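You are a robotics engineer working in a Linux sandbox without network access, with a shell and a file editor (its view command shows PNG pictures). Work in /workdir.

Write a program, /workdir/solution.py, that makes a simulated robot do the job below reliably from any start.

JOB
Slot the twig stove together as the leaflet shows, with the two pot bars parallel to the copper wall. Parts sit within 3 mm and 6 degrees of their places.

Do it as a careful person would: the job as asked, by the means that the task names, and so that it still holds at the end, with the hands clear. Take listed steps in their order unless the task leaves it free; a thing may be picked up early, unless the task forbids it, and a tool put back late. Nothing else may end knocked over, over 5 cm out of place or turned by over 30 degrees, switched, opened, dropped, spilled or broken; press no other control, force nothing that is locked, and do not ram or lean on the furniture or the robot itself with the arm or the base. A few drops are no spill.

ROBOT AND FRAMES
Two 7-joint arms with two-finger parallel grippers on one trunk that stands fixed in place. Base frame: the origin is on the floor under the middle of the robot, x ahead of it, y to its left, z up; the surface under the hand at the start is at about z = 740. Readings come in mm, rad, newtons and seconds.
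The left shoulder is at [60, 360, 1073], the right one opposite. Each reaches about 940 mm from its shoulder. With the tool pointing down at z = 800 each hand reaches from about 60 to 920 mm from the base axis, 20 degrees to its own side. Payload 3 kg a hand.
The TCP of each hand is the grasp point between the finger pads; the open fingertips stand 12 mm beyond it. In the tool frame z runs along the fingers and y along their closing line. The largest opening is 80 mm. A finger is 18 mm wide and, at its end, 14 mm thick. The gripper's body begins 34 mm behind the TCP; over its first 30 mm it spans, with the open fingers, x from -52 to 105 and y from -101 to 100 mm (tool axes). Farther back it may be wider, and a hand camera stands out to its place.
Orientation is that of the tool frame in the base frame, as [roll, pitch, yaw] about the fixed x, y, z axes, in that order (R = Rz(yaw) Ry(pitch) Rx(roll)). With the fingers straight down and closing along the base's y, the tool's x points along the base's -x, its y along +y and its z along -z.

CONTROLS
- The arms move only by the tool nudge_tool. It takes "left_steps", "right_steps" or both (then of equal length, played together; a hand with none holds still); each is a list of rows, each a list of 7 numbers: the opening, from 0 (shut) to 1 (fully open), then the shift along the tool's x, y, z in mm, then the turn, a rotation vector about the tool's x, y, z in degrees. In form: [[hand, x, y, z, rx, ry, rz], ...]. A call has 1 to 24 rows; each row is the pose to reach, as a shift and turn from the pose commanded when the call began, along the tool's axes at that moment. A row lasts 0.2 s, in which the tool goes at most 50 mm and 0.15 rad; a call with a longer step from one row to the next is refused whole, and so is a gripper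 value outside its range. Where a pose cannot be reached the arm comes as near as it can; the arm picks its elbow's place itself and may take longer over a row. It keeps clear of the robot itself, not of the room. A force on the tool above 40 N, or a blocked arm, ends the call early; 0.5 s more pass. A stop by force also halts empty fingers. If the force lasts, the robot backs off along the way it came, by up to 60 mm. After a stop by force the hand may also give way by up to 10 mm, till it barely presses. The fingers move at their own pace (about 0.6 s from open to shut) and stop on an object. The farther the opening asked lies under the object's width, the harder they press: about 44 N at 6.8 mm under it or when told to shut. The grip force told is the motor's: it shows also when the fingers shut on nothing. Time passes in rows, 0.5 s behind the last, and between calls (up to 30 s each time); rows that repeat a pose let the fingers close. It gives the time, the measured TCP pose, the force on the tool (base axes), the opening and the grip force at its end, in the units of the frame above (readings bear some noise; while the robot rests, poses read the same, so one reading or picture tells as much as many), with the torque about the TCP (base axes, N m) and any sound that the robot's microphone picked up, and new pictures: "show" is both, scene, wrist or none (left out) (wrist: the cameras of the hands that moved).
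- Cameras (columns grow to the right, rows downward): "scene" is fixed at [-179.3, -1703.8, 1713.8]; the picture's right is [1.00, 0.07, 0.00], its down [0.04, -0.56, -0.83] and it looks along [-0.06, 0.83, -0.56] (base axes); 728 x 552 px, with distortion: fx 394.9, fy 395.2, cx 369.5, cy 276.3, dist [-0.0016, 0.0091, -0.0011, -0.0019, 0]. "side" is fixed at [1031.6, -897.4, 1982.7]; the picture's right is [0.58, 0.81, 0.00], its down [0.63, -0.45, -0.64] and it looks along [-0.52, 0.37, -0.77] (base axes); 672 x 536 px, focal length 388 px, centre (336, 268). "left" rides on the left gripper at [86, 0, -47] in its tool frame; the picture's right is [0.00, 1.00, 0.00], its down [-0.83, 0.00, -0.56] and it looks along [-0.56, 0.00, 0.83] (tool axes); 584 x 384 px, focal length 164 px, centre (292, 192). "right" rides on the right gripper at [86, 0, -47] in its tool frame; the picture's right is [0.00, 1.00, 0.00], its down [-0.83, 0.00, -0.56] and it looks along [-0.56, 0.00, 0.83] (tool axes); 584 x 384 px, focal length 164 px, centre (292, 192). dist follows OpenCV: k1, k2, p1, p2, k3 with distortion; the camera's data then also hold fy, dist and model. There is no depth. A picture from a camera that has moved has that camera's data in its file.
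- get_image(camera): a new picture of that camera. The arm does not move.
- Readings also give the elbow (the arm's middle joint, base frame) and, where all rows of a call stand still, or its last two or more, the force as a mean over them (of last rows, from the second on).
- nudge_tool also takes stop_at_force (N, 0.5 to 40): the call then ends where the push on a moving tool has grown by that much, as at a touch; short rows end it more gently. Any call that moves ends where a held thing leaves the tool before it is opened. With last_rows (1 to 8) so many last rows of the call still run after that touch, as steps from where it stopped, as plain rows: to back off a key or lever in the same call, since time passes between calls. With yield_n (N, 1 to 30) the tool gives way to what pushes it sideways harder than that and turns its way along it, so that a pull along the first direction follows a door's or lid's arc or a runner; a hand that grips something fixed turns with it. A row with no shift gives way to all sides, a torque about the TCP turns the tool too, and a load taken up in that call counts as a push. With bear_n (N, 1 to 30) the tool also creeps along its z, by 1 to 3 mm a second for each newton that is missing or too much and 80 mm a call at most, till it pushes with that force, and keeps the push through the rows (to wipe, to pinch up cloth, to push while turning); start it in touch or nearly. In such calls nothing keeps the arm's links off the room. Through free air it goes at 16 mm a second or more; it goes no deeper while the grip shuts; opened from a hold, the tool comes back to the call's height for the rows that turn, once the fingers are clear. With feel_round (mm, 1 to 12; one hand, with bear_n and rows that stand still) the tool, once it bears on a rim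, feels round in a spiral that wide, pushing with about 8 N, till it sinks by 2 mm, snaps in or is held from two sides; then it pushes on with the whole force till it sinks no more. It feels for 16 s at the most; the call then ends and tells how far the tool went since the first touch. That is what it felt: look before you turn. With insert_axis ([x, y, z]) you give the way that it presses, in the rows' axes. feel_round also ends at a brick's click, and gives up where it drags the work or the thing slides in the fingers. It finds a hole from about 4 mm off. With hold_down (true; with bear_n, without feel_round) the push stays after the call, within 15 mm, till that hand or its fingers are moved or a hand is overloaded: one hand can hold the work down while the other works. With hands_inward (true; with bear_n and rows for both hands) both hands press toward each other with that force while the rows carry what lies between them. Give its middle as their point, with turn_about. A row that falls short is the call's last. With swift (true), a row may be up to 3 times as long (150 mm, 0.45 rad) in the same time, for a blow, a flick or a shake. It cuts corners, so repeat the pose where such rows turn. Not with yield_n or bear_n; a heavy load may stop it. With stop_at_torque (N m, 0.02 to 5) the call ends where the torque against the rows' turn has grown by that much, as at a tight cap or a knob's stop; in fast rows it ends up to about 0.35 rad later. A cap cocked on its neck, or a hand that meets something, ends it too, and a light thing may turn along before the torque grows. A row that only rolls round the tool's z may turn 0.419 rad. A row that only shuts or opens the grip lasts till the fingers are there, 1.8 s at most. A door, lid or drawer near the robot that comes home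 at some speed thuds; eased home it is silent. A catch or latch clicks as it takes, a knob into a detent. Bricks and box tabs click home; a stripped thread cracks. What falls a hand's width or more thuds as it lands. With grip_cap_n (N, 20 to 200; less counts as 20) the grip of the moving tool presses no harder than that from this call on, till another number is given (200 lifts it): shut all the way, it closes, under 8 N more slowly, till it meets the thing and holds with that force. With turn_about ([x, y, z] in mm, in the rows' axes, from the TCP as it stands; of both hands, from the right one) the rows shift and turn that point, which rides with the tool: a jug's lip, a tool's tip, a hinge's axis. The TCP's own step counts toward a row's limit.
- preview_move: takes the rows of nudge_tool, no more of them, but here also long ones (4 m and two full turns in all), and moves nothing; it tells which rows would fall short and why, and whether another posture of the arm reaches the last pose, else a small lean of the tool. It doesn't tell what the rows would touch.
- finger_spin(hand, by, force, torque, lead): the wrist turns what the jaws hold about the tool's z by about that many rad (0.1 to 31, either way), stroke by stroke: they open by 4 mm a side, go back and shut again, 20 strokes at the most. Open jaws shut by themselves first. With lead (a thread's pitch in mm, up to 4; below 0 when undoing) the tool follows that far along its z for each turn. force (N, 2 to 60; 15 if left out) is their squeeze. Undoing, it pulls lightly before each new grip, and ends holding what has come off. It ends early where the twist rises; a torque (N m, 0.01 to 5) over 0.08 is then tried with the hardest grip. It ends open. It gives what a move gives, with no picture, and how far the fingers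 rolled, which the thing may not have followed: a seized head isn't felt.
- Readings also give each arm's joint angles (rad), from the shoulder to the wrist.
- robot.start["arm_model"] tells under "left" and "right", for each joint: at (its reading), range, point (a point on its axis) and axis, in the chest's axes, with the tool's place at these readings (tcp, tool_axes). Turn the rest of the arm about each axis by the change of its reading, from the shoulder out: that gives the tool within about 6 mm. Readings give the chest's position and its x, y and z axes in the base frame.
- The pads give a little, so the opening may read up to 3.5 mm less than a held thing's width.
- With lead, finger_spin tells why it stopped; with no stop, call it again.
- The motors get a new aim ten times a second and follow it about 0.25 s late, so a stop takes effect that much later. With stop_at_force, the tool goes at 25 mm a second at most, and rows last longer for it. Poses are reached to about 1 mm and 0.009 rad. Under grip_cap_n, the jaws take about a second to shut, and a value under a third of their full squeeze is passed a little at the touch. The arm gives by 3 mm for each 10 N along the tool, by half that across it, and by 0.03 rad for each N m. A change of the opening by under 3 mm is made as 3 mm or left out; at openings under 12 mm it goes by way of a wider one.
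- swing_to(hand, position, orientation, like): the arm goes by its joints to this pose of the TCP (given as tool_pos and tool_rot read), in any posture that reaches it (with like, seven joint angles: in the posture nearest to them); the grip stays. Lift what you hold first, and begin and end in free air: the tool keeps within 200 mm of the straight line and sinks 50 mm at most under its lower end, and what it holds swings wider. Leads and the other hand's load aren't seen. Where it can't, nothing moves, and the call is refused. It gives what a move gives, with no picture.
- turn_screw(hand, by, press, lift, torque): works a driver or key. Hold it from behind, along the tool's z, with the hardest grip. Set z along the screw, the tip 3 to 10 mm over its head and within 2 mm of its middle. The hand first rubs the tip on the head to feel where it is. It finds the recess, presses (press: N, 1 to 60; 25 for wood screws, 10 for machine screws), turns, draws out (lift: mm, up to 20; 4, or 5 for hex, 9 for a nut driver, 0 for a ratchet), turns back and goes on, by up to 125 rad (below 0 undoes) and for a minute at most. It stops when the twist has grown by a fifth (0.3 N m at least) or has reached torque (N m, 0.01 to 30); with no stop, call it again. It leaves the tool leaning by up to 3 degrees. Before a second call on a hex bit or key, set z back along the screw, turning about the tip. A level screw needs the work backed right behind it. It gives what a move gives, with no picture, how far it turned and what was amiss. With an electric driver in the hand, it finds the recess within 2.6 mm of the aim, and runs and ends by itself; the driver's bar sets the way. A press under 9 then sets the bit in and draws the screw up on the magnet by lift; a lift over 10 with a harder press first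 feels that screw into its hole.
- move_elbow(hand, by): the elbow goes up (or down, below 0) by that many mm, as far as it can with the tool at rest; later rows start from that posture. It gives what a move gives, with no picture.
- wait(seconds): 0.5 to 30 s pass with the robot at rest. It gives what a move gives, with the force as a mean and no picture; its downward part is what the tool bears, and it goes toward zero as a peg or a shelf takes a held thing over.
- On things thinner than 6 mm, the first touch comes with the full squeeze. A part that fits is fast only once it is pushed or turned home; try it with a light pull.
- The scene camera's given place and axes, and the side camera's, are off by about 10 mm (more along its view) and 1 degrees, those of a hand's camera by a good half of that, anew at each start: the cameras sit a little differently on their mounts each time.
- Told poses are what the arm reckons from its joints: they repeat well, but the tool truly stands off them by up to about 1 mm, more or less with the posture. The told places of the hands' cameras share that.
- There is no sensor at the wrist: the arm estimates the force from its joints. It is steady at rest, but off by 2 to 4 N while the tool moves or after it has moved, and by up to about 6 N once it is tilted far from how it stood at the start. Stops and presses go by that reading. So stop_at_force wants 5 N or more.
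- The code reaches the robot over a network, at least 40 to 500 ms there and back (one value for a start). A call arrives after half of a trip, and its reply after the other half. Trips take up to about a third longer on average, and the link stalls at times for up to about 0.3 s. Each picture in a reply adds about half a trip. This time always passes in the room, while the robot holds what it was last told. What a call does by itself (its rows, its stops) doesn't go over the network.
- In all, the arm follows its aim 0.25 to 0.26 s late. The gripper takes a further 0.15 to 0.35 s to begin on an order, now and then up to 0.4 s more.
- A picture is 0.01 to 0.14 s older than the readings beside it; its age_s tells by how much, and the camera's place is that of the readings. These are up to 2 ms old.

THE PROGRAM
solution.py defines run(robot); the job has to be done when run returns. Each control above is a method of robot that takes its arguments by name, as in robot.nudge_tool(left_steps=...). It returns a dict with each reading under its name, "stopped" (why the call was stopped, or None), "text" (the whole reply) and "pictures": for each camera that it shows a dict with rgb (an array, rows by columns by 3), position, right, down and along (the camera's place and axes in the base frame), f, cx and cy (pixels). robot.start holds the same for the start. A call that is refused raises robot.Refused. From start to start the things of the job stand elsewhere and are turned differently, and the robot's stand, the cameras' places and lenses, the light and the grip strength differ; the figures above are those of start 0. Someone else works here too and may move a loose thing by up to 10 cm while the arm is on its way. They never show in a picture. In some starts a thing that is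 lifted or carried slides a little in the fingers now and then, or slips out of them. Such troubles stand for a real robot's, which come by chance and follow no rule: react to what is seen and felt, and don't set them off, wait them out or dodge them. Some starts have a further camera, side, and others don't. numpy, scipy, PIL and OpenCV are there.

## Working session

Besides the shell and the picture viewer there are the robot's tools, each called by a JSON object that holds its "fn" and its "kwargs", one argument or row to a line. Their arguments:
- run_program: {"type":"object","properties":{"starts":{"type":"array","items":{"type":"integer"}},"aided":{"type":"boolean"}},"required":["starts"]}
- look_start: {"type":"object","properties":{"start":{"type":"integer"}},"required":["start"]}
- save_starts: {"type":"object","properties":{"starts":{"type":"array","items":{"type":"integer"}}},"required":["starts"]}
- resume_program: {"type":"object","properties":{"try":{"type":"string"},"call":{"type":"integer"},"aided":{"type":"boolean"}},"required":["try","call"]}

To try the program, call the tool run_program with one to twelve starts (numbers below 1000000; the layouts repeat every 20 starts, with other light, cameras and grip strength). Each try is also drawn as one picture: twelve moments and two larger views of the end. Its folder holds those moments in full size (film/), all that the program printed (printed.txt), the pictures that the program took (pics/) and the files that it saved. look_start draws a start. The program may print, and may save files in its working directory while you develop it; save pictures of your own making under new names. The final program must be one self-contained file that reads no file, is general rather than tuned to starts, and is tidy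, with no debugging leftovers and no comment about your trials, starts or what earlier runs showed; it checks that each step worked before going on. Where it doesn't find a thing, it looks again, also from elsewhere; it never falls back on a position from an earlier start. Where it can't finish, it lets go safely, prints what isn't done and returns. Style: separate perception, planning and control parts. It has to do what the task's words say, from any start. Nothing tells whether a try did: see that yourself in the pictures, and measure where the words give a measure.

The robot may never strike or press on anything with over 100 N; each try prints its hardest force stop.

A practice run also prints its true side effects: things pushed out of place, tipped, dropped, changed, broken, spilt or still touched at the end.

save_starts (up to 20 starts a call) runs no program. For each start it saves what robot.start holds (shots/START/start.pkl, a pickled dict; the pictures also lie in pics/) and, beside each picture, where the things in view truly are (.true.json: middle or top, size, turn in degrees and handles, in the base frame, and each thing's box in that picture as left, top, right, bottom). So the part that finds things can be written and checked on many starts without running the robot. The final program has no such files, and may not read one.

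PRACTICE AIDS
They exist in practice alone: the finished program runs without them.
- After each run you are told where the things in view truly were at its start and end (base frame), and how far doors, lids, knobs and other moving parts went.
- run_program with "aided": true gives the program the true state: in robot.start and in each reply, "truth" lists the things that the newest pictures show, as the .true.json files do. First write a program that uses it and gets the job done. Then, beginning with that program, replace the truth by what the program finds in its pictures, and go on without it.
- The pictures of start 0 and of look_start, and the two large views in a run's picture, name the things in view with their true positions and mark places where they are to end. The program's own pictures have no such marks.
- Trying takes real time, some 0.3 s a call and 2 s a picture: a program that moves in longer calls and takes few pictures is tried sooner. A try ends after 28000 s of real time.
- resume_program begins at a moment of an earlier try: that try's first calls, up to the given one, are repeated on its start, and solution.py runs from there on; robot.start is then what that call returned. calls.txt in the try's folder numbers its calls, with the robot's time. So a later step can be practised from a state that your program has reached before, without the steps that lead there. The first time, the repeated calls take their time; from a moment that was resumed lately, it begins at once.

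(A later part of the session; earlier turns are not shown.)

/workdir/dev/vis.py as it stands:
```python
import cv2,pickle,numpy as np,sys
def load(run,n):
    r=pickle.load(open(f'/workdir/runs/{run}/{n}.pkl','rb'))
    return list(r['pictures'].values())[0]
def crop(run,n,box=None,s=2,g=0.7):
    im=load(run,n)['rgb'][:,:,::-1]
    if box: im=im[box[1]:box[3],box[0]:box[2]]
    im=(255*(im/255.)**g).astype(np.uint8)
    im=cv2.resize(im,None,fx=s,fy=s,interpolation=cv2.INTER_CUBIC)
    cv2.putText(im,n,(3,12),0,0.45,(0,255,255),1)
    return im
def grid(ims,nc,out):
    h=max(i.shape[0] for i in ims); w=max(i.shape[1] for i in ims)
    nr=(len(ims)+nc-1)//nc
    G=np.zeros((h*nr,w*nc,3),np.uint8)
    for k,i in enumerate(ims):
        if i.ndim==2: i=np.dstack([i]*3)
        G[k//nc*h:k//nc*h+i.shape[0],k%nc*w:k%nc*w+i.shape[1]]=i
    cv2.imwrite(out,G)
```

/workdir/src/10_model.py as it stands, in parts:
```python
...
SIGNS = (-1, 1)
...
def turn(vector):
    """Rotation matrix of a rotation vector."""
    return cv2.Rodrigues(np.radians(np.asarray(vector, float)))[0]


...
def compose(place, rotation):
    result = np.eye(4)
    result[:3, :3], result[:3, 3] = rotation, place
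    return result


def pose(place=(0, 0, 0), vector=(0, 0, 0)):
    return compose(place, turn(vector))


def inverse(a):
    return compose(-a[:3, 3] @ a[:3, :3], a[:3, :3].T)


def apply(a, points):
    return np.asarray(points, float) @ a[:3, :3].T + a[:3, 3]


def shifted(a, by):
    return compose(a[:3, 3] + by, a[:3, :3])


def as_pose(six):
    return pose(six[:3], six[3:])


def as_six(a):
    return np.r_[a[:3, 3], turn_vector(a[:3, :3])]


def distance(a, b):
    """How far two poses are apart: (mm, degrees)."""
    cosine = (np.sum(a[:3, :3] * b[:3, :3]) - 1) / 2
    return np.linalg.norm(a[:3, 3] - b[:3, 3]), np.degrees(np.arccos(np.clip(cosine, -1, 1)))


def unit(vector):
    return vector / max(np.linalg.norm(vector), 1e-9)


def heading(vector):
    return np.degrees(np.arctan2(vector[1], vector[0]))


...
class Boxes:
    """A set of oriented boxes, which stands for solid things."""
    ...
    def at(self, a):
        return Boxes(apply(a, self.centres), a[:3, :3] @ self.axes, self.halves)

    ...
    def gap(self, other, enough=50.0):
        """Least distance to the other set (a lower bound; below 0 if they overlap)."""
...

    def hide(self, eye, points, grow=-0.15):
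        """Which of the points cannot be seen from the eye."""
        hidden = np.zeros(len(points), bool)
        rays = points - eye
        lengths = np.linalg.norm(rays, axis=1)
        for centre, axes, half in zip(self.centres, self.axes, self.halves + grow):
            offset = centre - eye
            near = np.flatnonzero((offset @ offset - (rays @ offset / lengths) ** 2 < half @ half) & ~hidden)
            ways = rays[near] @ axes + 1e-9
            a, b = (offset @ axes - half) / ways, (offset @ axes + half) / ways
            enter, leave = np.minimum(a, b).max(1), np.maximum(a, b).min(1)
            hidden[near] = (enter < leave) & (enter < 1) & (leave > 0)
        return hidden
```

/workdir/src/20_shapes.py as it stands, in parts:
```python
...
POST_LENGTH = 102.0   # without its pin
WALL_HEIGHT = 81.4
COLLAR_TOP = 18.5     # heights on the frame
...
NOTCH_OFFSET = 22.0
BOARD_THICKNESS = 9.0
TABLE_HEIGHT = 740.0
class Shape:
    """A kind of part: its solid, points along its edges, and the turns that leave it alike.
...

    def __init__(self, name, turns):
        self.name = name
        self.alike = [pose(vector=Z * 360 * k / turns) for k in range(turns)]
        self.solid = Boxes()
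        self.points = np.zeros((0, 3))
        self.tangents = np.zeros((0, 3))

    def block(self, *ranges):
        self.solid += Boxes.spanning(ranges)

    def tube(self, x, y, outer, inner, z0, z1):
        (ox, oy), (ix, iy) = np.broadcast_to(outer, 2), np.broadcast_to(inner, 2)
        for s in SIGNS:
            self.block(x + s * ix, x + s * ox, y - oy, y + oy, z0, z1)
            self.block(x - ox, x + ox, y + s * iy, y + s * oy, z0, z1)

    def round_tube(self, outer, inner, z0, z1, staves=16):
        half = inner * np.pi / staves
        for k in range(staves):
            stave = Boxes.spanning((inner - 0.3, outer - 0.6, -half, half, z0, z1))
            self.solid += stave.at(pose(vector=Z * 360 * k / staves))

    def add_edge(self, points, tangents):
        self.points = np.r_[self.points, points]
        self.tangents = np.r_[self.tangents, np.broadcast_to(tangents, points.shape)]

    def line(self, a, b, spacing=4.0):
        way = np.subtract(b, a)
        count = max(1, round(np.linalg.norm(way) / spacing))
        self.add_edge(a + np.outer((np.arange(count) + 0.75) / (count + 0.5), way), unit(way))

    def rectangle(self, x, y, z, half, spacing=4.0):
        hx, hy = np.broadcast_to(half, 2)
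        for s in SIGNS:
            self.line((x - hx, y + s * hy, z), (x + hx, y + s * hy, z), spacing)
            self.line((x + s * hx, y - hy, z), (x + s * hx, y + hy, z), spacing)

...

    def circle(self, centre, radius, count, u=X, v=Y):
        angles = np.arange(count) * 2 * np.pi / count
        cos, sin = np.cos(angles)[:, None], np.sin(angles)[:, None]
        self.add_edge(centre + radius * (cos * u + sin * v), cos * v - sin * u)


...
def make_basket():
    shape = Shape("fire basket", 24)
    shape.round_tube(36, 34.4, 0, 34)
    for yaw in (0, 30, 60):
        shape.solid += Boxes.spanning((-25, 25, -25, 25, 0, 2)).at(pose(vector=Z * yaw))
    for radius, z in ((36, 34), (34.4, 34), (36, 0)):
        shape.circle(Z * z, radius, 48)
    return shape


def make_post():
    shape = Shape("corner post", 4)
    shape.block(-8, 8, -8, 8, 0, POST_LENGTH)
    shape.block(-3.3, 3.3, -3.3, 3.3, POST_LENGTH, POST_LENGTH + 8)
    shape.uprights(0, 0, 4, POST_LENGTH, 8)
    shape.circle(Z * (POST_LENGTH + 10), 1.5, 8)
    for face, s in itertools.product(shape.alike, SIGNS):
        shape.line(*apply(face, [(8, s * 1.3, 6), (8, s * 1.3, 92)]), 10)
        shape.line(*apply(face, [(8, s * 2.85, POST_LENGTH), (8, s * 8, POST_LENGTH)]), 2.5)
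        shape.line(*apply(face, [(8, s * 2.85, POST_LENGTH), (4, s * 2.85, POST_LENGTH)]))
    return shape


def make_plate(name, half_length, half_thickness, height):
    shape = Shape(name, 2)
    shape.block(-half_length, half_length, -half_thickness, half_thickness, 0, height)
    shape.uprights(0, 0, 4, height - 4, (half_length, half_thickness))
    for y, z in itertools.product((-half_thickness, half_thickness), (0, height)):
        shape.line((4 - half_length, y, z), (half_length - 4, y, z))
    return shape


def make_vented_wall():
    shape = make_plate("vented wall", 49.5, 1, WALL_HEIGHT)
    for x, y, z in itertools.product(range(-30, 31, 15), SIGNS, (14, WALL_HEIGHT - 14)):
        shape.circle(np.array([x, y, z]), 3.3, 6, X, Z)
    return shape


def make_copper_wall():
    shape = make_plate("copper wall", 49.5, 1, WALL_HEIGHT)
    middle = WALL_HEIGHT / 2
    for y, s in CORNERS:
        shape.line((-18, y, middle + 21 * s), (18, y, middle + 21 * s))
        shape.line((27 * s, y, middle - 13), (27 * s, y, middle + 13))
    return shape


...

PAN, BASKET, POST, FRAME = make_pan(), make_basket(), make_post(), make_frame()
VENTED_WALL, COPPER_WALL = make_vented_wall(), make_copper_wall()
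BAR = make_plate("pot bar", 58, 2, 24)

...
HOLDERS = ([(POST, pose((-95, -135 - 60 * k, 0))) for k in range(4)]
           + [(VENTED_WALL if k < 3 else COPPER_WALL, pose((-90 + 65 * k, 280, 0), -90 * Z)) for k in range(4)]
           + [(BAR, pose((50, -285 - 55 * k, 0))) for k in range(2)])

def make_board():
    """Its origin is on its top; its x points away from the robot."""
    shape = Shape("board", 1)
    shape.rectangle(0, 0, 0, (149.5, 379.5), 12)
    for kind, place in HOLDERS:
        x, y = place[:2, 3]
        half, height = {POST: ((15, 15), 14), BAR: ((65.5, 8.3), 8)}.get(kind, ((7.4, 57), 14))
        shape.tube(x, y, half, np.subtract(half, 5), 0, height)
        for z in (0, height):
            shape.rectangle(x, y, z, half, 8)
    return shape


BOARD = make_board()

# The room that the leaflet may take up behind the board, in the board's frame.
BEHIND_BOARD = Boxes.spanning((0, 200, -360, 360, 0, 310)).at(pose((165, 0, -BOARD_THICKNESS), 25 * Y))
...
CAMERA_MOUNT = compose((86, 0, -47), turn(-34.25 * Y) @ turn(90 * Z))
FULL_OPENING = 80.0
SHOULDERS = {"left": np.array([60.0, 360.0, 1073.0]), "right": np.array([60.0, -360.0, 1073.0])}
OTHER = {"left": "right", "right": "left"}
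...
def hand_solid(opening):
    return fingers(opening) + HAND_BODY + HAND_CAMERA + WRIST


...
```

```bash
cd /workdir && python - <<'E'
import re
s=open('src/10_model.py').read()
a=s.index('    def hide(')
s=s[:a]+'''    def hide(self, eye, points, grow=-0.15):
        """Which of the points cannot be seen from the eye."""
        rays, offsets, halves = points - eye, self.centres - eye, self.halves + grow
        along = rays @ offsets.T / np.linalg.norm(rays, axis=1)[:, None]
        i, j = np.nonzero((offsets ** 2).sum(1) - along ** 2 < (halves ** 2).sum(1))
        ways = np.einsum("ni,nij->nj", rays[i], self.axes[j]) + 1e-9
        middles = np.einsum("ni,nij->nj", offsets, self.axes)[j]
        a, b = (middles - halves[j]) / ways, (middles + halves[j]) / ways
        enter, leave = np.minimum(a, b).max(1), np.maximum(a, b).min(1)
        hidden = np.zeros(len(points), bool)
        hidden[i[(0 < enter) & (enter < np.minimum(leave, 1))]] = True
        return hidden


'''
open('src/10_model.py','w').write(s)
s=open('src/20_shapes.py').read()
a=s.index('def make_plate'); b=s.index('def make_vented_wall')
s=s[:a]+'''def make_wall(name):
    shape = Shape(name, 2, flips=True)
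    shape.block(-49.5, 49.5, -1, 1, 3, WALL_HEIGHT - 3)
    shape.block(-46.5, 46.5, -1, 1, 0, WALL_HEIGHT)
    shape.profile([(46.5, 0), (49.5, 3), (49.5, WALL_HEIGHT - 3), (46.5, WALL_HEIGHT)], 1)
    return shape


'''.replace(', flips=True','').replace("    shape.block(-49.5","    shape.alike += [turned @ pose(Z * WALL_HEIGHT, 180 * X) for turned in shape.alike]\n    shape.block(-49.5",1)+s[b:]
s=s.replace('make_plate("vented wall", 49.5, 1, WALL_HEIGHT)','make_wall("vented wall")').replace('make_plate("copper wall", 49.5, 1, WALL_HEIGHT)','make_wall("copper wall")')
s=s.replace('''PAN, BASKET, POST, FRAME =''','''def make_bar():
    """Its two feet straddle the collar."""
    shape = Shape("pot bar", 2)
    shape.block(-55, 55, -2, 2, 3, 24)
    for s in SIGNS:
        shape.block(s * 43.5, s * 58, -2, 2, 0, 21)
    shape.profile([(43.5, 3), (43.5, 0), (58, 0), (58, 21), (55, 24)], 2)
    return shape


PAN, BASKET, POST, FRAME =''')
s=s.replace('''VENTED_WALL, COPPER_WALL = make_vented_wall(), make_copper_wall()
BAR = make_plate("pot bar", 58, 2, 24)''','VENTED_WALL, COPPER_WALL, BAR = make_vented_wall(), make_copper_wall(), make_bar()')
s=s.replace('''    def circle(self''','''    def profile(self, corners, half_thickness):
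        """The edges of an upright plate, from the (x, z) corners of its right half."""
        corners = corners + [(-x, z) for x, z in reversed(corners)]
        for (x0, z0), (x1, z1) in zip(corners, np.roll(corners, 1, axis=0)):
            self.line((x0, -half_thickness / 2, z0), (x0, half_thickness / 2, z0), 0.5)
            for y in (-half_thickness, half_thickness):
                self.line((x0, y, z0), (x1, y, z1))

    def circle(self''')
s=s.replace('''    def block(self''','''    def include(self, other, place):
        self.solid += other.solid.at(place)
        self.add_edge(apply(place, other.points), other.tangents @ place[:3, :3].T)

    def block(self''')
s=s.replace("def __init__(self, name, turns):","def __init__(self, name, turns=1):").replace('Shape("board", 1)','Shape("board")')
open('src/20_shapes.py','w').write(s)
E
cat > src/30_vision.py <<'E'
# =============================================================================
# Perception: fitting shapes to the edges in pictures
# =============================================================================

# How far a pose may be off, along and about its own axes.
CERTAIN = (1e-3,) * 6
AS_TOLD = (0.7, 0.7, 0.7, 0.12, 0.12, 0.12)
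AS_MOUNTED = (6, 6, 6, 0.7, 0.7, 0.7)
LYING_FLAT = (3, 3, 0.2, 0.1, 0.1, 2)
IN_A_SLOT = (1, 1, 1, 2, 2, 2)
ANYHOW = (4, 4, 4, 8, 8, 8)

COARSE_TO_FINE = (6, 4, 2.5, 1.5)    # px, how far from the model an edge is sought
FINE = (3, 2, 1.5)
DIRECTIONS = 8


class Body:
    """Something with a pose that pictures may correct."""

    def __init__(self, place, doubt, shape=None):
        self.prior = self.pose = place
        self.doubt = np.array(doubt, float)
        self.shape = shape
        self.in_view = 0      # edge points that the last pictures should show
        self.support = 0.0    # the share of them that they do show

    @property
    def solid(self):
        return self.shape.solid.at(self.pose)


class View:
    """A hand camera's picture, with the pose that it was taken from."""

    def __init__(self, picture, tool, mount, hands):
        self.tool, self.mount, self.hands = Body(tool, AS_TOLD), mount, hands
        self.focal = picture["f"]
        self.centre = np.array([picture["cx"], picture["cy"]]) - 0.5
        self.image = cv2.GaussianBlur(np.float32(picture["rgb"]), (0, 0), 0.6)
        self.size = np.array(self.image.shape[1::-1])
        self.slopes = [cv2.Sobel(self.image, -1, *order, scale=1 / 8) for order in ((1, 0), (0, 1))]
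        self.faintest = max(1.5, 3 * np.median(np.linalg.norm(self.slopes[0], axis=2)))
        self.edge_maps = {}

    @property
    def camera(self):
        return self.tool.pose @ self.mount.pose

    def as_told(self, place):
        """A pose in the room, as this camera's arm would reckon it."""
        return self.tool.prior @ inverse(self.tool.pose) @ place

    def project(self, points):
        local = apply(inverse(self.camera), points)
        depths = np.maximum(local[..., 2], 1e-3)
        return local[..., :2] * (self.focal / depths)[..., None] + self.centre, depths

    def shows(self, points, solids):
        pixels, depths = self.project(points)
        shown = (depths > 25) & np.all((pixels > 5) & (pixels < self.size - 6), axis=1)
        eye = self.camera[:3, 3]
        shown[shown] = ~self.hands.hide(eye, points[shown], 2.5)
        shown[shown] = ~solids.hide(eye, points[shown])
        return shown

    def trace(self, shape, place, solids):
        """The shape's edge points in this view: their indices, pixels, normals and depths."""
        points = apply(place, shape.points)
        pixels, depths = self.project(points)
        ways = self.project(apply(place, shape.points + shape.tangents))[0] - pixels
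        lengths = np.linalg.norm(ways, axis=1)
        seen = np.flatnonzero(self.shows(points, solids) & (lengths * depths > 0.25 * self.focal))
        return seen, pixels[seen], ways[seen, ::-1] * (1, -1) / lengths[seen, None], depths[seen]

    def seek_edges(self, pixels, normals, radius):
        """The offset and strength of the best edge along each normal; strength 0 where there is none."""
        steps = np.arange(-radius - 0.5, radius + 0.6, 0.5)
        grid = pixels[:, None] + steps[:, None] * normals[:, None]
        dx, dy = (sample(slope, grid) for slope in self.slopes)
        nx, ny = np.float32(normals.T[:, :, None, None])
        across, along = np.linalg.norm(dx * nx + dy * ny, axis=2), np.linalg.norm(dy * nx - dx * ny, axis=2)
        before, here, after = across[:, :-2], across[:, 1:-1], across[:, 2:]
        peaks = (here >= before) & (here > after) & (here > np.maximum(self.faintest, 1.5 * along[:, 1:-1]))
        merit = peaks * np.sqrt(here) * np.exp(-(steps[1:-1] / radius) ** 2)
        best = np.arange(len(pixels)), merit.argmax(1)
        bend = np.minimum(before[best] - 2 * here[best] + after[best], -1e-6)
        return steps[best[1] + 1] + 0.25 * (before[best] - after[best]) / bend, here[best] * peaks[best]

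    def edge_map(self, slack):
        """For each direction and pixel, how much more than by chance an edge lies within the slack."""
        if slack not in self.edge_maps:
            channel = np.hypot(*self.slopes).argmax(2)[..., None]
            dx, dy = (np.take_along_axis(slope, channel, 2)[..., 0] / self.faintest for slope in self.slopes)
            edges = cv2.Canny(np.int16(100 * dx), np.int16(100 * dy), 80, 160, L2gradient=True) > 0
            maps = []
            for angle in np.arange(DIRECTIONS) * np.pi / DIRECTIONS:
                facing = abs(dx * np.cos(angle) + dy * np.sin(angle)) > 0.92 * np.hypot(dx, dy)
                away = cv2.distanceTransform(np.uint8(~(edges & facing)), cv2.DIST_L2, 3)
                near = np.exp(-np.minimum(away / slack, 5) ** 2)
                maps.append(near - cv2.blur(near, (8 * slack + 9,) * 2))
            self.edge_maps[slack] = np.pad(np.array(maps)[:, 1:-1, 1:-1], ((0, 0), (1, 1), (1, 1)))
        return self.edge_maps[slack]

    def rate_shifts(self, shape, place, shifts, solids, step):
        """How well the shape meets the picture's edges at each shift: a sum and its count."""
        seen, _, normals, depths = self.trace(shape, place, solids + shape.solid.at(place))
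        if not len(seen):
            return 0, 0
        few = slice(None, None, len(seen) // 90 + 1)
        slack = int(np.clip(np.ceil(step * self.focal / np.median(depths) * 0.8), 1, 8))
        facing = np.rint(np.arctan2(normals[few, 1], normals[few, 0]) / np.pi * DIRECTIONS).astype(int)
        pixels = self.project(apply(place, shape.points[seen[few]]) + shifts[:, None])[0]
        pixels = np.clip(pixels + 0.5, 0, self.size - 1).astype(int)
        merits = self.edge_map(slack)[facing % DIRECTIONS, pixels[..., 1], pixels[..., 0]]
        return merits.mean(1) * len(seen), len(seen)


def sample(image, pixels):
    return cv2.remap(image, np.float32(pixels), None, cv2.INTER_CUBIC)


class Match:
    """A body's edge points, each paired with the edge that a view shows near it."""

    def __init__(self, view, body, solids, radius):
        self.view, self.body, self.radius = view, body, radius
        seen, pixels, normals, depths = view.trace(body.shape, body.pose, solids)
        offsets, strengths = view.seek_edges(pixels, normals, radius) if len(seen) else np.zeros((2, 0))
        found = strengths > 0
        self.in_view, self.confirmed = len(seen), np.sum(found & (abs(offsets) < 1))
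        self.points, self.normals = body.shape.points[seen[found]], normals[found]
        self.targets = (pixels + offsets[:, None] * normals)[found]
        self.variances = (0.2 + (view.faintest / strengths[found]) ** 2 + (0.4 * view.focal / depths[found]) ** 2
                          + self.crowding(pixels, normals)[found] ** 2)

    @staticmethod
    def crowding(pixels, normals):
        """How far away a parallel edge of the model is, where the picture blurs the two into one."""
        a, b = cKDTree(pixels).query_pairs(6, output_type="ndarray").T
        apart = abs(np.sum((pixels[a] - pixels[b]) * normals[a], axis=1))
        apart *= (apart < 2.5) & (abs(np.sum(normals[a] * normals[b], axis=1)) > 0.97)
        result = np.zeros(len(pixels))
        np.maximum.at(result, np.r_[a, b], np.r_[apart, apart])
        return result

    def linearised(self):
        """Residuals, their weights, and their slopes by the poses of body, tool and mount."""
        view, camera = self.view, self.view.camera
        points = apply(self.body.pose, self.points)
        pixels, depths = view.project(points)
        residuals = np.sum((pixels - self.targets) * self.normals, axis=1)
        pulls = np.c_[view.focal * self.normals, np.sum((view.centre - pixels) * self.normals, axis=1)]
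        pulls = pulls / depths[:, None] @ camera[:3, :3].T
        slopes = [sign * part @ frame[:3, :3]
                  for sign, frame in ((1, self.body.pose), (-1, view.tool.pose), (-1, camera))
                  for part in (pulls, np.radians(np.cross(points - frame[:3, 3], pulls)))]
        weights = 1 / (self.variances + (3 * residuals / self.radius) ** 2)
        return residuals, weights, np.hstack(slopes)


def adjust(views, bodies, scenery, radii):
    """Corrects the bodies, tools and camera mounts, each within its doubt, till the edges agree."""
    unknowns = list(dict.fromkeys([*bodies, *(v.tool for v in views), *(v.mount for v in views)]))
    columns = {body: np.arange(6) + 6 * k for k, body in enumerate(unknowns)}
    stiffness = np.concatenate([body.doubt for body in unknowns]) ** -2.0
    for radius in radii:
        solids = sum((body.solid for body in bodies), scenery)
        matches = [Match(view, body, solids, radius) for view in views for body in bodies]
        for _ in range(3):
            normal = np.diag(stiffness)
            pull = stiffness * np.concatenate([as_six(inverse(body.prior) @ body.pose) for body in unknowns])
            for match in matches:
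                residuals, weights, slopes = match.linearised()
                own = np.r_[columns[match.body], columns[match.view.tool], columns[match.view.mount]]
                normal[np.ix_(own, own)] += slopes.T * weights @ slopes
                pull[own] += slopes.T @ (weights * residuals)
            for body, step in zip(unknowns, np.linalg.solve(normal, -pull).reshape(-1, 6)):
                body.pose = body.pose @ as_pose(step)
    for body in bodies:
        body.in_view = sum(match.in_view for match in matches if match.body is body)
        body.support = sum(match.confirmed for match in matches if match.body is body) / (body.in_view + 10)


def scan(views, shape, places, shifts, step, scenery=Boxes()):
    """Each of the poses at the shift that suits it best; the best of them first."""
    rated = []
    for place in places:
        sums, counts = zip(*(view.rate_shifts(shape, place, shifts, scenery, step) for view in views))
        if sum(counts):
            merits = sum(sums) / (sum(counts) + 0.1 * len(shape.points))
            rated.append((merits.max(), shifted(place, shifts[merits.argmax()])))
    return [place for _, place in sorted(rated, key=lambda item: -item[0])]


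def lattice(half, step, u=X, v=Y):
    """Points that cover a rectangle of the given half sides."""
    counts = np.ceil(np.broadcast_to(half, 2) / step - 0.5)
    return np.array([step * (i * u + j * v) for i in np.arange(-counts[0], counts[0] + 1)
                     for j in np.arange(-counts[1], counts[1] + 1)])


E
cat > dev/lib.py <<'E'
import glob,pickle,time,json,sys,os
for _f in sorted(glob.glob('/workdir/src/[1-8]*.py')): exec(compile(open(_f).read(),_f,'exec'))
np.set_printoptions(precision=2,suppress=True,linewidth=200)
from vis import grid
NAMES={'black fire basket':BASKET,'grooved corner post':POST,'vented stove wall':VENTED_WALL,'copper feed wall':COPPER_WALL,'black top frame':FRAME,'pot bar':BAR,'square ash pan':PAN,'twig stove board':BOARD}
def L(f): return pickle.load(open(f,'rb'))
def toolof(r,s): return compose(r[s+'_tool_pos'],Rotation.from_euler('xyz',r[s+'_tool_rot']).as_matrix())
def viewsof(r,mounts):
    hands=sum((hand_solid(r[s+'_width']).at(toolof(r,s)) for s in SHOULDERS),Boxes())
    return {s:View(r['pictures'][s],toolof(r,s),mounts[s],hands) for s in SHOULDERS if s in r['pictures']}
def truthof(k):
    T={}
    for f in glob.glob(f'/workdir/shots/{k}/pics/*.true.json'):
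        t=json.load(open(f)); t=t if isinstance(t,list) else t['things']
        for x in t: T[x['name'],tuple(x['centre'])]=x
    return list(T.values())
def draw(view,bodies,scenery=Boxes(),box=None,sc=2,size=(300,220)):
    sol=sum((b.solid for b in bodies),scenery)
    if box is None: box=(0,0,584,384)
    elif len(box)==3:
        c=np.clip(view.project(np.array(box))[0]-np.array(size)/2,0,np.array([584,384])-size).astype(int); box=(*c,*(c+size))
    im=cv2.resize((255*(np.clip(view.image[box[1]:box[3],box[0]:box[2],::-1],0,255)/255)**.65).astype('u1'),None,fx=sc,fy=sc,interpolation=cv2.INTER_CUBIC)
    for b in bodies:
        seen,px,n,d=view.trace(b.shape,b.pose,sol)
        if not len(seen): continue
        o,s=view.seek_edges(px,n,1.5)
        for u,ok in zip(px,(s>0)&(abs(o)<1)):
            x,y=np.round((u-box[:2]+.5)*sc-.5).astype(int)
            cv2.circle(im,(int(x),int(y)),1,(0,255,0) if ok else (0,0,255),-1)
    return im
E
cat > dev/t_board.py <<'E'
from lib import *
KIT=Shape('kit'); KIT.include(BOARD,pose())
RIM=Shape('rim'); RIM.rectangle(0,0,0,(149.5,379.5),12)
for k in range(20):
    r=L(f'../shots/{k}/start.pkl'); t0=time.time()
    M={s:Body(CAMERA_MOUNT,AS_MOUNTED) for s in SHOULDERS}; V=list(viewsof(r,M).values())
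    P=[pose(np.array([680,0,749])+c,Z*y) for c in lattice((300,400),110) for y in range(-30,31,3)]
    B=scan(V,RIM,P,lattice(55,10),14)
    b=Body(B[0],(20,20,.5,.05,.05,3),RIM); adjust(V,[b],Boxes(),(14,10,6,4,2))
    tr=[x for x in truthof(k) if 'copper' in x['name']][0]['centre']-np.array([105,280,41])
    print(k,as_six(B[0])[[0,1,5]]-[*tr[:2],0],as_six(b.pose)[[0,1,5]]-[*tr[:2],0],round(b.support,2),b.in_view,[round(float(v.faintest),1) for v in V],round(time.time()-t0,1))
E
cd dev && python t_board.py
```

```text
0 [-339.  110.    0.] [-340.65  107.55   -0.33] 0.72 131 [1.6, 3.4] 7.2
1 [1. 0. 0.] [ 3.97 -0.17  0.04] 0.86 285 [3.7, 2.9] 8.2
2 [-9.  0.  0.] [-2.02  0.69 -0.32] 0.87 342 [2.3, 5.0] 8.2
3 [-339.  410.    0.] [-343.39  412.54   -0.13] 0.72 108 [3.0, 3.1] 7.9
4 [-9.  0.  0.] [-6.78 -3.18  0.4 ] 0.93 297 [1.9, 3.1] 5.8
5 [1. 0. 0.] [-3.33  0.87 -0.15] 0.81 327 [4.1, 2.1] 5.4
6 [ 11. -10.   0.] [ 7.23 -5.65 -0.24] 0.84 303 [2.1, 4.6] 6.1
7 [-349.  440.    0.] [-354.09  442.08   -0.18] 0.67 96 [2.8, 3.2] 7.7
8 [  1. -10.   0.] [ 0.95 -0.53 -0.44] 0.84 307 [2.3, 5.1] 7.7
9 [-349.  460.    0.] [-344.98  463.95   -0.73] 0.66 100 [2.0, 2.4] 6.5
10 [-319.  360.    0.] [-310.99  365.73    0.1 ] 0.67 103 [2.4, 2.4] 8.8
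11 [-349.   10.    0.] [-346.82    9.4     0.13] 0.79 135 [2.6, 4.1] 8.8
12 [-349.  190.    0.] [-346.44  192.05    0.16] 0.74 148 [4.2, 3.4] 7.7
13 [-49.   0.   0.] [-46.85  10.22  -0.11] 0.66 320 [2.0, 3.5] 6.4
14 [1. 0. 0.] [ 2.04  0.19 -0.13] 0.92 321 [3.0, 2.8] 8.1
15 [1. 0. 0.] [-0.14  2.83 -0.31] 0.85 313 [2.0, 2.3] 8.3
16 [-349. -380.    0.] [-348.2  -372.22    0.79] 0.68 107 [4.7, 3.3] 5.7
17 [-349.   20.    0.] [-352.93   18.37    0.63] 0.73 150 [4.5, 4.3] 8.0
18 [-349.  200.    0.] [-345.08  199.71   -0.08] 0.64 161 [1.9, 2.9] 7.0
19 [1. 0. 0.] [ 2.49 -3.78 -0.03] 0.86 346 [3.3, 2.5] 8.9
```

```bash
cd /workdir && cat > dev/t_board.py <<'E'
from lib import *
RIM=Shape('rim'); RIM.rectangle(0,0,0,(149.5,379.5),12)
def spot_board(views, cell=6):
    template = np.pad(np.ones((300 // cell, 760 // cell), np.float32), 45 // cell)
    cells = np.stack(np.meshgrid(np.arange(-480, 480, cell), np.arange(-840, 840, cell), 0, indexing="ij"), -1)[:, :, 0]
    warmths = [np.clip((v.image[..., 0] - v.image[..., 2]) / (v.image.sum(2) + 30), 0, 1) for v in views]
    rated = []
    for yaw in range(-40, 41, 2):
        plane = pose((680, 0, TABLE_HEIGHT + BOARD_THICKNESS), Z * yaw)
        plan = np.max([sample(warmth, view.project(apply(plane, cells))[0]) for view, warmth in zip(views, warmths)], 0)
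        _, merit, _, (j, i) = cv2.minMaxLoc(cv2.matchTemplate(plan, template, cv2.TM_CCOEFF_NORMED))
        rated.append((merit, plane @ pose(cells[i, j] + cell * (np.r_[template.shape, 1] - 1) / 2)))
    return max(rated, key=lambda item: item[0])
for k in range(20):
    r=L(f'../shots/{k}/start.pkl'); t0=time.time()
    M={s:Body(CAMERA_MOUNT,AS_MOUNTED) for s in SHOULDERS}; V=list(viewsof(r,M).values())
    m,B=spot_board(V)
    b=Body(B,(20,20,.5,.05,.05,3),RIM); adjust(V,[b],Boxes(),(14,10,6,4,2))
    tr=[x for x in truthof(k) if 'copper' in x['name']][0]['centre']-np.array([105,280,41])
    print(k,round(m,2),as_six(B)[[0,1,5]]-[*tr[:2],0],as_six(b.pose)[[0,1,5]]-[*tr[:2],0],round(b.support,2),b.in_view,round(time.time()-t0,1))
E
cd dev && python t_board.py
```

```text
0 0.64 [ 2. -5.  0.] [ 1.32 -2.14 -0.32] 0.9 322 0.9
1 0.71 [0. 1. 0.] [ 3.94 -0.11  0.05] 0.86 285 0.8
2 0.68 [-10.   1.   0.] [-2.06  0.75 -0.32] 0.87 342 0.9
3 0.65 [ 2. -3.  0.] [5.66 1.51 0.01] 0.86 337 0.7
4 0.75 [-10.  -5.   0.] [-6.83 -3.42  0.39] 0.93 297 0.8
5 0.71 [0. 1. 0.] [-3.37  0.92 -0.15] 0.81 327 0.9
6 0.7 [12. -3.  0.] [ 7.26 -5.37 -0.24] 0.85 303 0.9
7 0.57 [-1.27 -1.09  2.  ] [-7.38 -1.51  0.16] 0.85 344 0.9
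8 0.7 [ 0. -5.  0.] [ 0.92 -0.28 -0.43] 0.84 307 0.9
9 0.56 [10.  1.  0.] [-0.06 -3.28  0.23] 0.82 348 1.0
10 0.61 [ 4. -3.  0.] [ 7.41 -3.38 -0.36] 0.87 316 0.9
11 0.65 [-4. -3.  0.] [-2.57 -1.4  -0.13] 0.84 342 0.6
12 0.54 [ 8. -5.  0.] [ 1.6   3.17 -0.25] 0.76 343 0.9
13 0.64 [-6. -1.  0.] [-3.32  1.11 -0.01] 0.89 336 0.9
14 0.71 [ 6. -1.  0.] [ 2.29  0.17 -0.13] 0.92 321 0.4
15 0.69 [8. 5. 0.] [ 0.2   3.07 -0.3 ] 0.85 313 0.4
16 0.68 [-4. -3.  0.] [-4.46 -4.    0.07] 0.87 325 0.4
17 0.61 [ 2. -5.  0.] [2.01 0.35 0.42] 0.81 338 0.4
18 0.61 [ 4.59 -3.17  2.  ] [ 3.2  -3.44  0.12] 0.78 352 0.7
19 0.64 [ 0. -5.  0.] [ 2.63 -4.11 -0.05] 0.86 346 1.0
```

```bash
cd /workdir && python - <<'E'
s=open('src/20_shapes.py').read()
s=s.replace('''        self.solid = Boxes()
''','''        self.rests = [pose()]    # the ways in which it can lie on a flat surface
        self.solid = Boxes()
''')
s=s.replace('''    shape.round_tube(36, 34.4, 0, 34)
''','''    shape.rests += [pose(Z * 34, 180 * X), pose((0, 17, 36), 90 * X)]
    shape.round_tube(36, 34.4, 0, 34)
''')
s=s.replace('''    shape.block(-8, 8, -8, 8, 0, POST_LENGTH)
''','''    shape.rests.append(pose((0, 56, 8), 90 * X))
    shape.block(-8, 8, -8, 8, 0, POST_LENGTH)
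''')
s=s.replace('''    shape.block(-49.5, 49.5''','''    shape.rests.append(pose((0, WALL_HEIGHT / 2, 1), 90 * X))
    shape.block(-49.5, 49.5''')
s=s.replace('''    shape.block(-55, 55''','''    shape.rests.append(pose((0, 12, 2), 90 * X))
    shape.block(-55, 55''')
a=s.index('def make_board'); b=s.index('# The room that the leaflet')
s=s[:a]+'''def make_board(holders):
    """Its origin is on its top; its x points away from the robot."""
    shape = Shape("board")
    shape.rectangle(0, 0, 0, BOARD_HALF, 12)
    for kind, place in holders:
        x, y = place[:2, 3]
        half, height = {POST: ((15, 15), 14), BAR: ((65.5, 8.3), 8)}.get(kind, ((7.4, 57), 14))
        shape.tube(x, y, half, np.subtract(half, 5), 0, height)
        for z in (0, height):
            shape.rectangle(x, y, z, half, 8)
    return shape


BOARD, BARE_BOARD = make_board(HOLDERS), make_board([])

'''+s[b:]
s=s.replace("BOARD_THICKNESS = 9.0","BOARD_HALF = (149.5, 379.5)\nBOARD_THICKNESS = 9.0")
open('src/20_shapes.py','w').write(s)
E
cat > src/40_scene.py <<'E'
# =============================================================================
# Perception: where the things are
# =============================================================================

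CONVINCING = 0.5    # the least share of a shape's edges that the pictures have to show


def spot_board(views, cell=6):
    """The board's rough pose, from its wood colour on the grey table; None if it is not in sight."""
    pattern = np.pad(np.ones([int(2 * half / cell) for half in BOARD_HALF], np.float32), 7)
    cells = np.moveaxis(np.mgrid[-480:480:cell, -840:840:cell, :1][..., 0], 0, -1)
    warmths = [np.clip((v.image[..., 0] - v.image[..., 2]) / (v.image.sum(2) + 30), 0, 1) for v in views]
    best, found = 0.35, None
    for yaw in range(-40, 41, 2):
        plane = pose((680, 0, TABLE_HEIGHT + BOARD_THICKNESS), Z * yaw)
        from_above = np.max([sample(warmth, view.project(apply(plane, cells))[0])
                             for view, warmth in zip(views, warmths)], axis=0)
        _, merit, _, (j, i) = cv2.minMaxLoc(cv2.matchTemplate(from_above, pattern, cv2.TM_CCOEFF_NORMED))
        if merit > best:
            best, found = merit, plane @ pose(cells[i, j] + cell * (np.r_[pattern.shape, 1] - 1) / 2)
    return found


def notch_evidence(views, frame, scenery):
    """Above 0 where the collar's notches are seen where this pose has them; below 0 if on the other sides."""
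    evidence = 0.0
    for view, quarter, s in itertools.product(views, range(4), SIGNS):
        y, z = s * NOTCH_OFFSET, COLLAR_TOP - 2.5
        spots = apply(frame @ pose(vector=Z * 90 * quarter),
                      [(41.25, y - 8, z), (41.25, y + 8, z), (41.25, y, z), (41.25, y, z + 11)])
        sight = unit(view.camera[:3, 3] - spots[2]) @ frame[:3, :3] @ turn(Z * 90 * quarter)
        if view.shows(spots, scenery).all() and abs(sight[0]) > max(0.25, abs(sight[1]) * 0.7):
            pixels, depths = view.project(spots)
            left, right, notch, behind = sample(view.image, pixels[None])[0]
            open_there = np.linalg.norm(notch - (left + right) / 2) - np.linalg.norm(notch - behind)
            evidence += (-1) ** quarter * open_there / view.faintest * min(1, view.focal / depths[2]) ** 2
    return evidence


@dataclass(eq=False)
class Part:
    shape: Shape
    pose: np.ndarray    # where it was last seen


class Scene:
    """What the hand cameras have found out about the board, the stove and the loose parts."""

    def __init__(self):
        self.mounts = {side: Body(CAMERA_MOUNT, AS_MOUNTED) for side in SIDES}
        self.board = self.pan = None
        self.loose = []
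        self.filled = []

    @property
    def stove(self):
        shape = Shape("stove")
        shape.include(PAN, pose())
        for seat in self.filled:
            shape.include(seat.shape, seat.pose)
        return shape

    def loose_solids(self, without=None):
        return sum((part.shape.solid.at(part.pose) for part in self.loose if part is not without), Boxes())

    def solids(self, without=None):
        stove = Boxes() if self.pan is None else self.stove.solid.at(self.pan)
        return BOARD.solid.at(self.board) + stove + self.loose_solids(without)

    def survey(self, views):
        """Finds the whole kit and calibrates the cameras on it.  Tells whether that worked."""
        board = Body(self.board, (20, 20, 0.7, 0.05, 0.05, 3), BARE_BOARD)
        adjust(views, [board], Boxes(), (16, 12, 8, 5, 3))
        board.shape = BOARD
        bodies = [Body(board.pose @ place, IN_A_SLOT, shape) for shape, place in HOLDERS]
        adjust(views, [board] + bodies, Boxes(), COARSE_TO_FINE)
        if board.support < CONVINCING:
            return False
        self.board, self.pan = board.pose, None
        self.loose = [Part(body.shape, body.pose) for body in bodies]
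        found = [self.search(views, shape, self.board, BOARD_HALF, self.solids(), shape.rests[:1])
                 for shape in (PAN, BASKET, FRAME)]
        if None in found:
            return False
        facing_away = min((found[0].pose @ turned for turned in PAN.alike), key=lambda p: distance(p, self.board)[1])
        pan = Body(self.on_board(facing_away), LYING_FLAT, PAN)
        bodies += found[1:]
        adjust(views, [board, pan] + bodies, Boxes(), FINE)
        self.board, self.pan = board.pose, pan.pose
        self.loose = [Part(body.shape, body.pose) for body in bodies]
        self.mounts = {side: Body(mount.pose, CERTAIN) for side, mount in self.mounts.items()}
        return True

    def on_board(self, place):
        return pose((*place[:2, 3], self.board[2, 3]), Z * heading(place[:3, 0]))

    def search(self, views, shape, around, half, scenery, rests):
        """Seeks a shape all over an area, in the given ways of lying; None if it is not seen there."""
        step, tile = 4, 84
        middles = apply(self.on_board(around), lattice(half, tile))
        places = [shifted(lying, middle) for rest in rests for lying in shape.headings(rest, step) for middle in middles]
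        tried = []
        for place in scan(views, shape, places, lattice(tile / 2, step) @ around[:3, :3].T, step)[:60]:
            if len(tried) < 6 and all(shape.offset(place, body.prior)[0] > 15 for body in tried) \
                    and shape.solid.at(place).gap(scenery) > -5:
                tried.append(self.refine(views, shape, place, ANYHOW, scenery))
        best = max(tried, key=lambda body: body.support, default=None)
        return best if best and best.support > CONVINCING else None

    @staticmethod
    def refine(views, shape, place, doubt, scenery, radii=COARSE_TO_FINE):
        body = Body(place, doubt, shape)
        adjust(views, [body], scenery, radii, cameras=False)
        return body


E
python - <<'E'
s=open('/workdir/src/20_shapes.py').read()
s=s.replace('''    def include(self''','''    def nearest_alike(self, place, other):
        """Of the poses that look like this one, the one that is turned most like the other."""
        return min((place @ turned for turned in self.alike), key=lambda alike: distance(alike, other)[1])

    def offset(self, place, other):
        return distance(self.nearest_alike(place, other), other)

    def headings(self, rest, step):
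        """A way of lying, turned in steps to every heading that looks different."""
        repeats = sum(np.allclose((rest @ turned)[2, :3], rest[2, :3], atol=1e-6) for turned in self.alike)
        return [pose(vector=Z * yaw) @ rest for yaw in np.arange(0, 360 / repeats, step)]

    def include(self''')
s=s.replace('SHOULDERS = {','SIDES = ("left", "right")\nSHOULDERS = {')
open('/workdir/src/20_shapes.py','w').write(s)
s=open('/workdir/src/30_vision.py').read()
s=s.replace('''def adjust(views, bodies, scenery, radii):
    """Corrects the bodies, tools and camera mounts, each within its doubt, till the edges agree."""
    unknowns = list(dict.fromkeys([*bodies, *(v.tool for v in views), *(v.mount for v in views)]))''','''def adjust(views, bodies, scenery, radii, cameras=True):
    """Corrects the bodies and the cameras' poses, each within its doubt, till the edges agree."""
    unknowns = list(dict.fromkeys(bodies + [part for view in views if cameras for part in (view.tool, view.mount)]))''')
s=s.replace('''                own = np.r_[columns[match.body], columns[match.view.tool], columns[match.view.mount]]
''','''                own = np.concatenate([columns[body] for body in (match.body, match.view.tool, match.view.mount)
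                                      if body in columns])
                slopes = slopes[:, :len(own)]
''')
open('/workdir/src/30_vision.py','w').write(s)
E
cat > dev/t_survey.py <<'E'
from lib import *
for k in map(int,sys.argv[1:]):
    d=f'../runs/006_start{k}/'; t0=time.time()
    S=Scene(); r=L(d+'001_start.pkl'); V0=list(viewsof(r,S.mounts).values()); S.board=spot_board(V0)
    V=[v for f in sorted(glob.glob(d+'*cal.pkl')) for v in viewsof(L(f),S.mounts).values()]
    ref=S.refine
    log=[]
    def refine(*a,**kw):
        b=ref(*a,**kw); log.append(f'{b.support:.2f}'); return b
    S.refine=refine
    ok=S.survey(V); del S.refine
    print(k,ok,round(time.time()-t0,1),' '.join(log))
    print('  mounts',*[as_six(inverse(CAMERA_MOUNT)@m.pose) for m in S.mounts.values()])
    T=r['things']; print('  board',as_six(inverse(T[-1][1])@S.board),'pan',as_six(inverse(T[-2][1])@S.pan))
    print('  tools',np.abs([as_six(inverse(v.tool.prior)@v.tool.pose) for v in V]).max(0))
    print('  parts',' '.join('%.1f/%.1f'%min(p.shape.offset(p.pose,t[1]) for t in T if t[0]==p.shape.name) for p in S.loose),'notch',notch_evidence(V,S.loose[-1].pose,S.solids(S.loose[-1])))
    pickle.dump(({s:m.pose for s,m in S.mounts.items()},S.board,S.pan,[(p.shape.name,p.pose) for p in S.loose]),open(f'../tmp/sv{k}.pkl','wb'))
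E
cd dev && export OMP_NUM_THREADS=1 OPENBLAS_NUM_THREADS=1; (python t_survey.py 2 5 8 > ../tmp/o1 2>&1 & python t_survey.py 15 17 19 > ../tmp/o2 2>&1; wait; cat ../tmp/o1 ../tmp/o2)
```

```text
2 True 135.0 0.77 0.33 0.35 0.36 0.35 0.17 0.67 0.35 0.30 0.59 0.30 0.27 0.85 0.52 0.28 0.43 0.31 0.36
  mounts [-3.24  0.75 -9.41 -0.03  0.45  0.21] [-0.04  7.93 -4.19 -0.27  0.1  -0.06]
  board [-0.68 -0.24  0.42  0.   -0.   -0.01] pan [-0.57 -0.06  0.04 -0.03  0.11 -0.03]
  tools [0.38 0.38 0.11 0.1  0.05 0.04]
  parts 0.7/0.4 0.8/0.8 1.1/5.0 0.6/2.4 1.2/1.1 1.8/1.7 1.4/1.4 0.8/0.7 1.5/2.1 1.6/1.8 0.2/5.3 0.6/89.9 notch -298.3274124080352
5 True 127.4 0.80 0.36 0.36 0.34 0.34 0.25 0.47 0.24 0.50 0.33 0.67 0.59 0.81 0.48 0.35 0.25 0.21 0.32
  mounts [-1.86  3.94  0.35  0.54  0.04 -0.11] [-2.8   0.02 -4.35  0.28  0.51 -0.17]
  board [-0.84 -1.04  0.53 -0.04 -0.02 -0.02] pan [-0.71 -0.77  0.15  0.02  0.04 -0.02]
  tools [0.36 0.79 0.4  0.18 0.07 0.06]
  parts 1.1/0.1 0.6/0.7 3.0/3.8 1.7/3.2 2.4/1.8 1.9/1.7 1.8/1.4 1.4/0.5 2.5/2.5 1.9/1.9 424.7/20.8 1.2/90.0 notch -156.05711765601623
8 True 108.1 0.86 0.38 0.38 0.37 0.39 0.32 0.71 0.37 0.47 0.62 0.27 0.31 0.88 0.50 0.32 0.52 0.24 0.25
  mounts [-6.05 -1.72 -1.64  0.24  0.52 -0.44] [ 2.92 -4.44  0.35 -0.03  0.33  0.16]
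  board [-0.82 -1.33 -0.07 -0.04 -0.   -0.08] pan [-0.74 -1.11 -0.05  0.01  0.09 -0.06]
  tools [1.26 1.05 0.63 0.1  0.07 0.04]
  parts 1.4/0.3 2.0/0.7 4.3/4.4 3.1/3.7 2.9/1.8 2.7/1.9 2.6/2.0 2.0/0.8 3.1/2.1 2.9/2.1 1.0/5.5 1.6/0.5 notch 552.4838499241849
15 True 111.2 0.72 0.35 0.33 0.34 0.34 0.19 0.27 0.34 0.00 0.58 0.20 0.32 0.73 0.30 0.46 0.35 0.33 0.15
  mounts [-7.67  1.85 -5.72 -0.06  0.09  0.21] [ 1.92 -1.79  0.21  0.36 -0.52 -0.02]
  board [ 1.94  1.17  0.34  0.09 -0.08 -0.55] pan [ 1.86  0.88  0.44  0.04 -0.03 -0.55]
  tools [1.68 1.19 4.96 0.58 0.2  0.68]
  parts 2.3/0.7 2.7/0.9 3.5/2.6 4.6/4.8 5.0/1.2 4.9/2.0 5.4/1.3 6.5/0.7 3.5/2.4 3.5/1.4 178.5/9.6 1.0/0.3 notch 221.07268926136763
17 True 120.4 0.85 0.38 0.37 0.39 0.39 0.19 0.31 0.46 0.33 0.31 0.29 0.53 0.88 0.38 0.29 0.18 0.32 0.26
  mounts [ 1.31 -6.79  7.23 -0.5  -0.92  0.68] [ 3.17 -4.6  -3.05 -0.49  0.62  0.14]
  board [-0.43 -0.39  0.35 -0.03 -0.01  0.02] pan [-0.36 -0.23  0.37 -0.    0.04  0.02]
  tools [0.25 0.15 0.15 0.09 0.04 0.04]
  parts 0.5/0.3 0.5/0.3 1.3/0.4 1.5/3.2 1.7/2.0 1.7/1.6 1.5/1.5 0.6/0.9 1.5/3.0 0.9/2.7 179.2/13.8 0.7/0.5 notch 102.2813596634781
19 True 112.6 0.81 0.37 0.40 0.36 0.39 0.22 0.69 0.59 0.36 0.26 0.66 0.32 0.87 0.54 0.30 0.33 0.31
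  mounts [ 7.43 -0.99 -7.87 -0.09  0.14 -0.13] [ 0.06  0.4  -6.39  0.07  0.17 -0.05]
  board [-0.63  0.12  0.4   0.    0.    0.08] pan [-0.67  0.29  0.38 -0.01  0.08  0.08]
  tools [0.32 0.39 0.19 0.11 0.06 0.06]
  parts 0.6/0.4 1.2/1.6 1.5/2.0 1.1/1.1 2.2/2.0 2.5/1.9 2.1/1.5 0.5/0.4 0.6/1.5 1.5/1.7 1.7/4.7 0.5/89.8 notch -472.22046812727075
```

```bash
cd /workdir/dev && cat > t1.py <<'E'
from lib import *
ims=[]
for k in (2,5,8,15,17,19):
    d=f'../runs/006_start{k}/'; m,B,P,parts=L(f'../tmp/sv{k}.pkl'); M={s:Body(m[s],CERTAIN) for s in m}
    r=L(d+'008_pre.pkl'); v=list(viewsof(r,M).values())[0]
    bo=Body(B,CERTAIN,BOARD); pa=Body(P,CERTAIN,PAN); b=Body(r['P'],(2,2,1,2,2,1),BASKET)
    adjust([v],[bo,pa,b],Boxes(),COARSE_TO_FINE); print(k,as_six(inverse(b.prior)@b.pose),b.support,b.in_view,bo.support,pa.support)
    ims.append(draw(v,[bo,pa,b],box=r['P'][:3,3],sc=3,size=(220,170)))
grid(ims,3,'../tmp/a.png')
E
python t1.py
```

```text
2 [ 0.64  0.7  -0.55 -1.22  0.46  0.  ] 0.624 115 0.5961538461538461 0.6633165829145728
5 [ 1.18 -0.88 -0.44  0.35 -0.3   0.  ] 0.6209677419354839 114 0.5333333333333333 0.5551020408163265
8 [ 1.11 -1.09 -0.76 -0.36 -0.83 -0.  ] 0.6984126984126984 116 0.6830188679245283 0.7927927927927928
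15 [ 2.7   2.35 -0.6  -0.36 -1.09 -0.  ] 0.728 115 0.5961070559610706 0.7262180974477959
17 [ 1.77 -0.15 -0.01 -0.02 -0.96 -0.  ] 0.7419354838709677 114 0.4371859296482412 0.6878612716763006
19 [ 0.82  0.23 -0.4   0.15 -0.77 -0.  ] 0.7244094488188977 117 0.5702917771883289 0.7994269340974212
```

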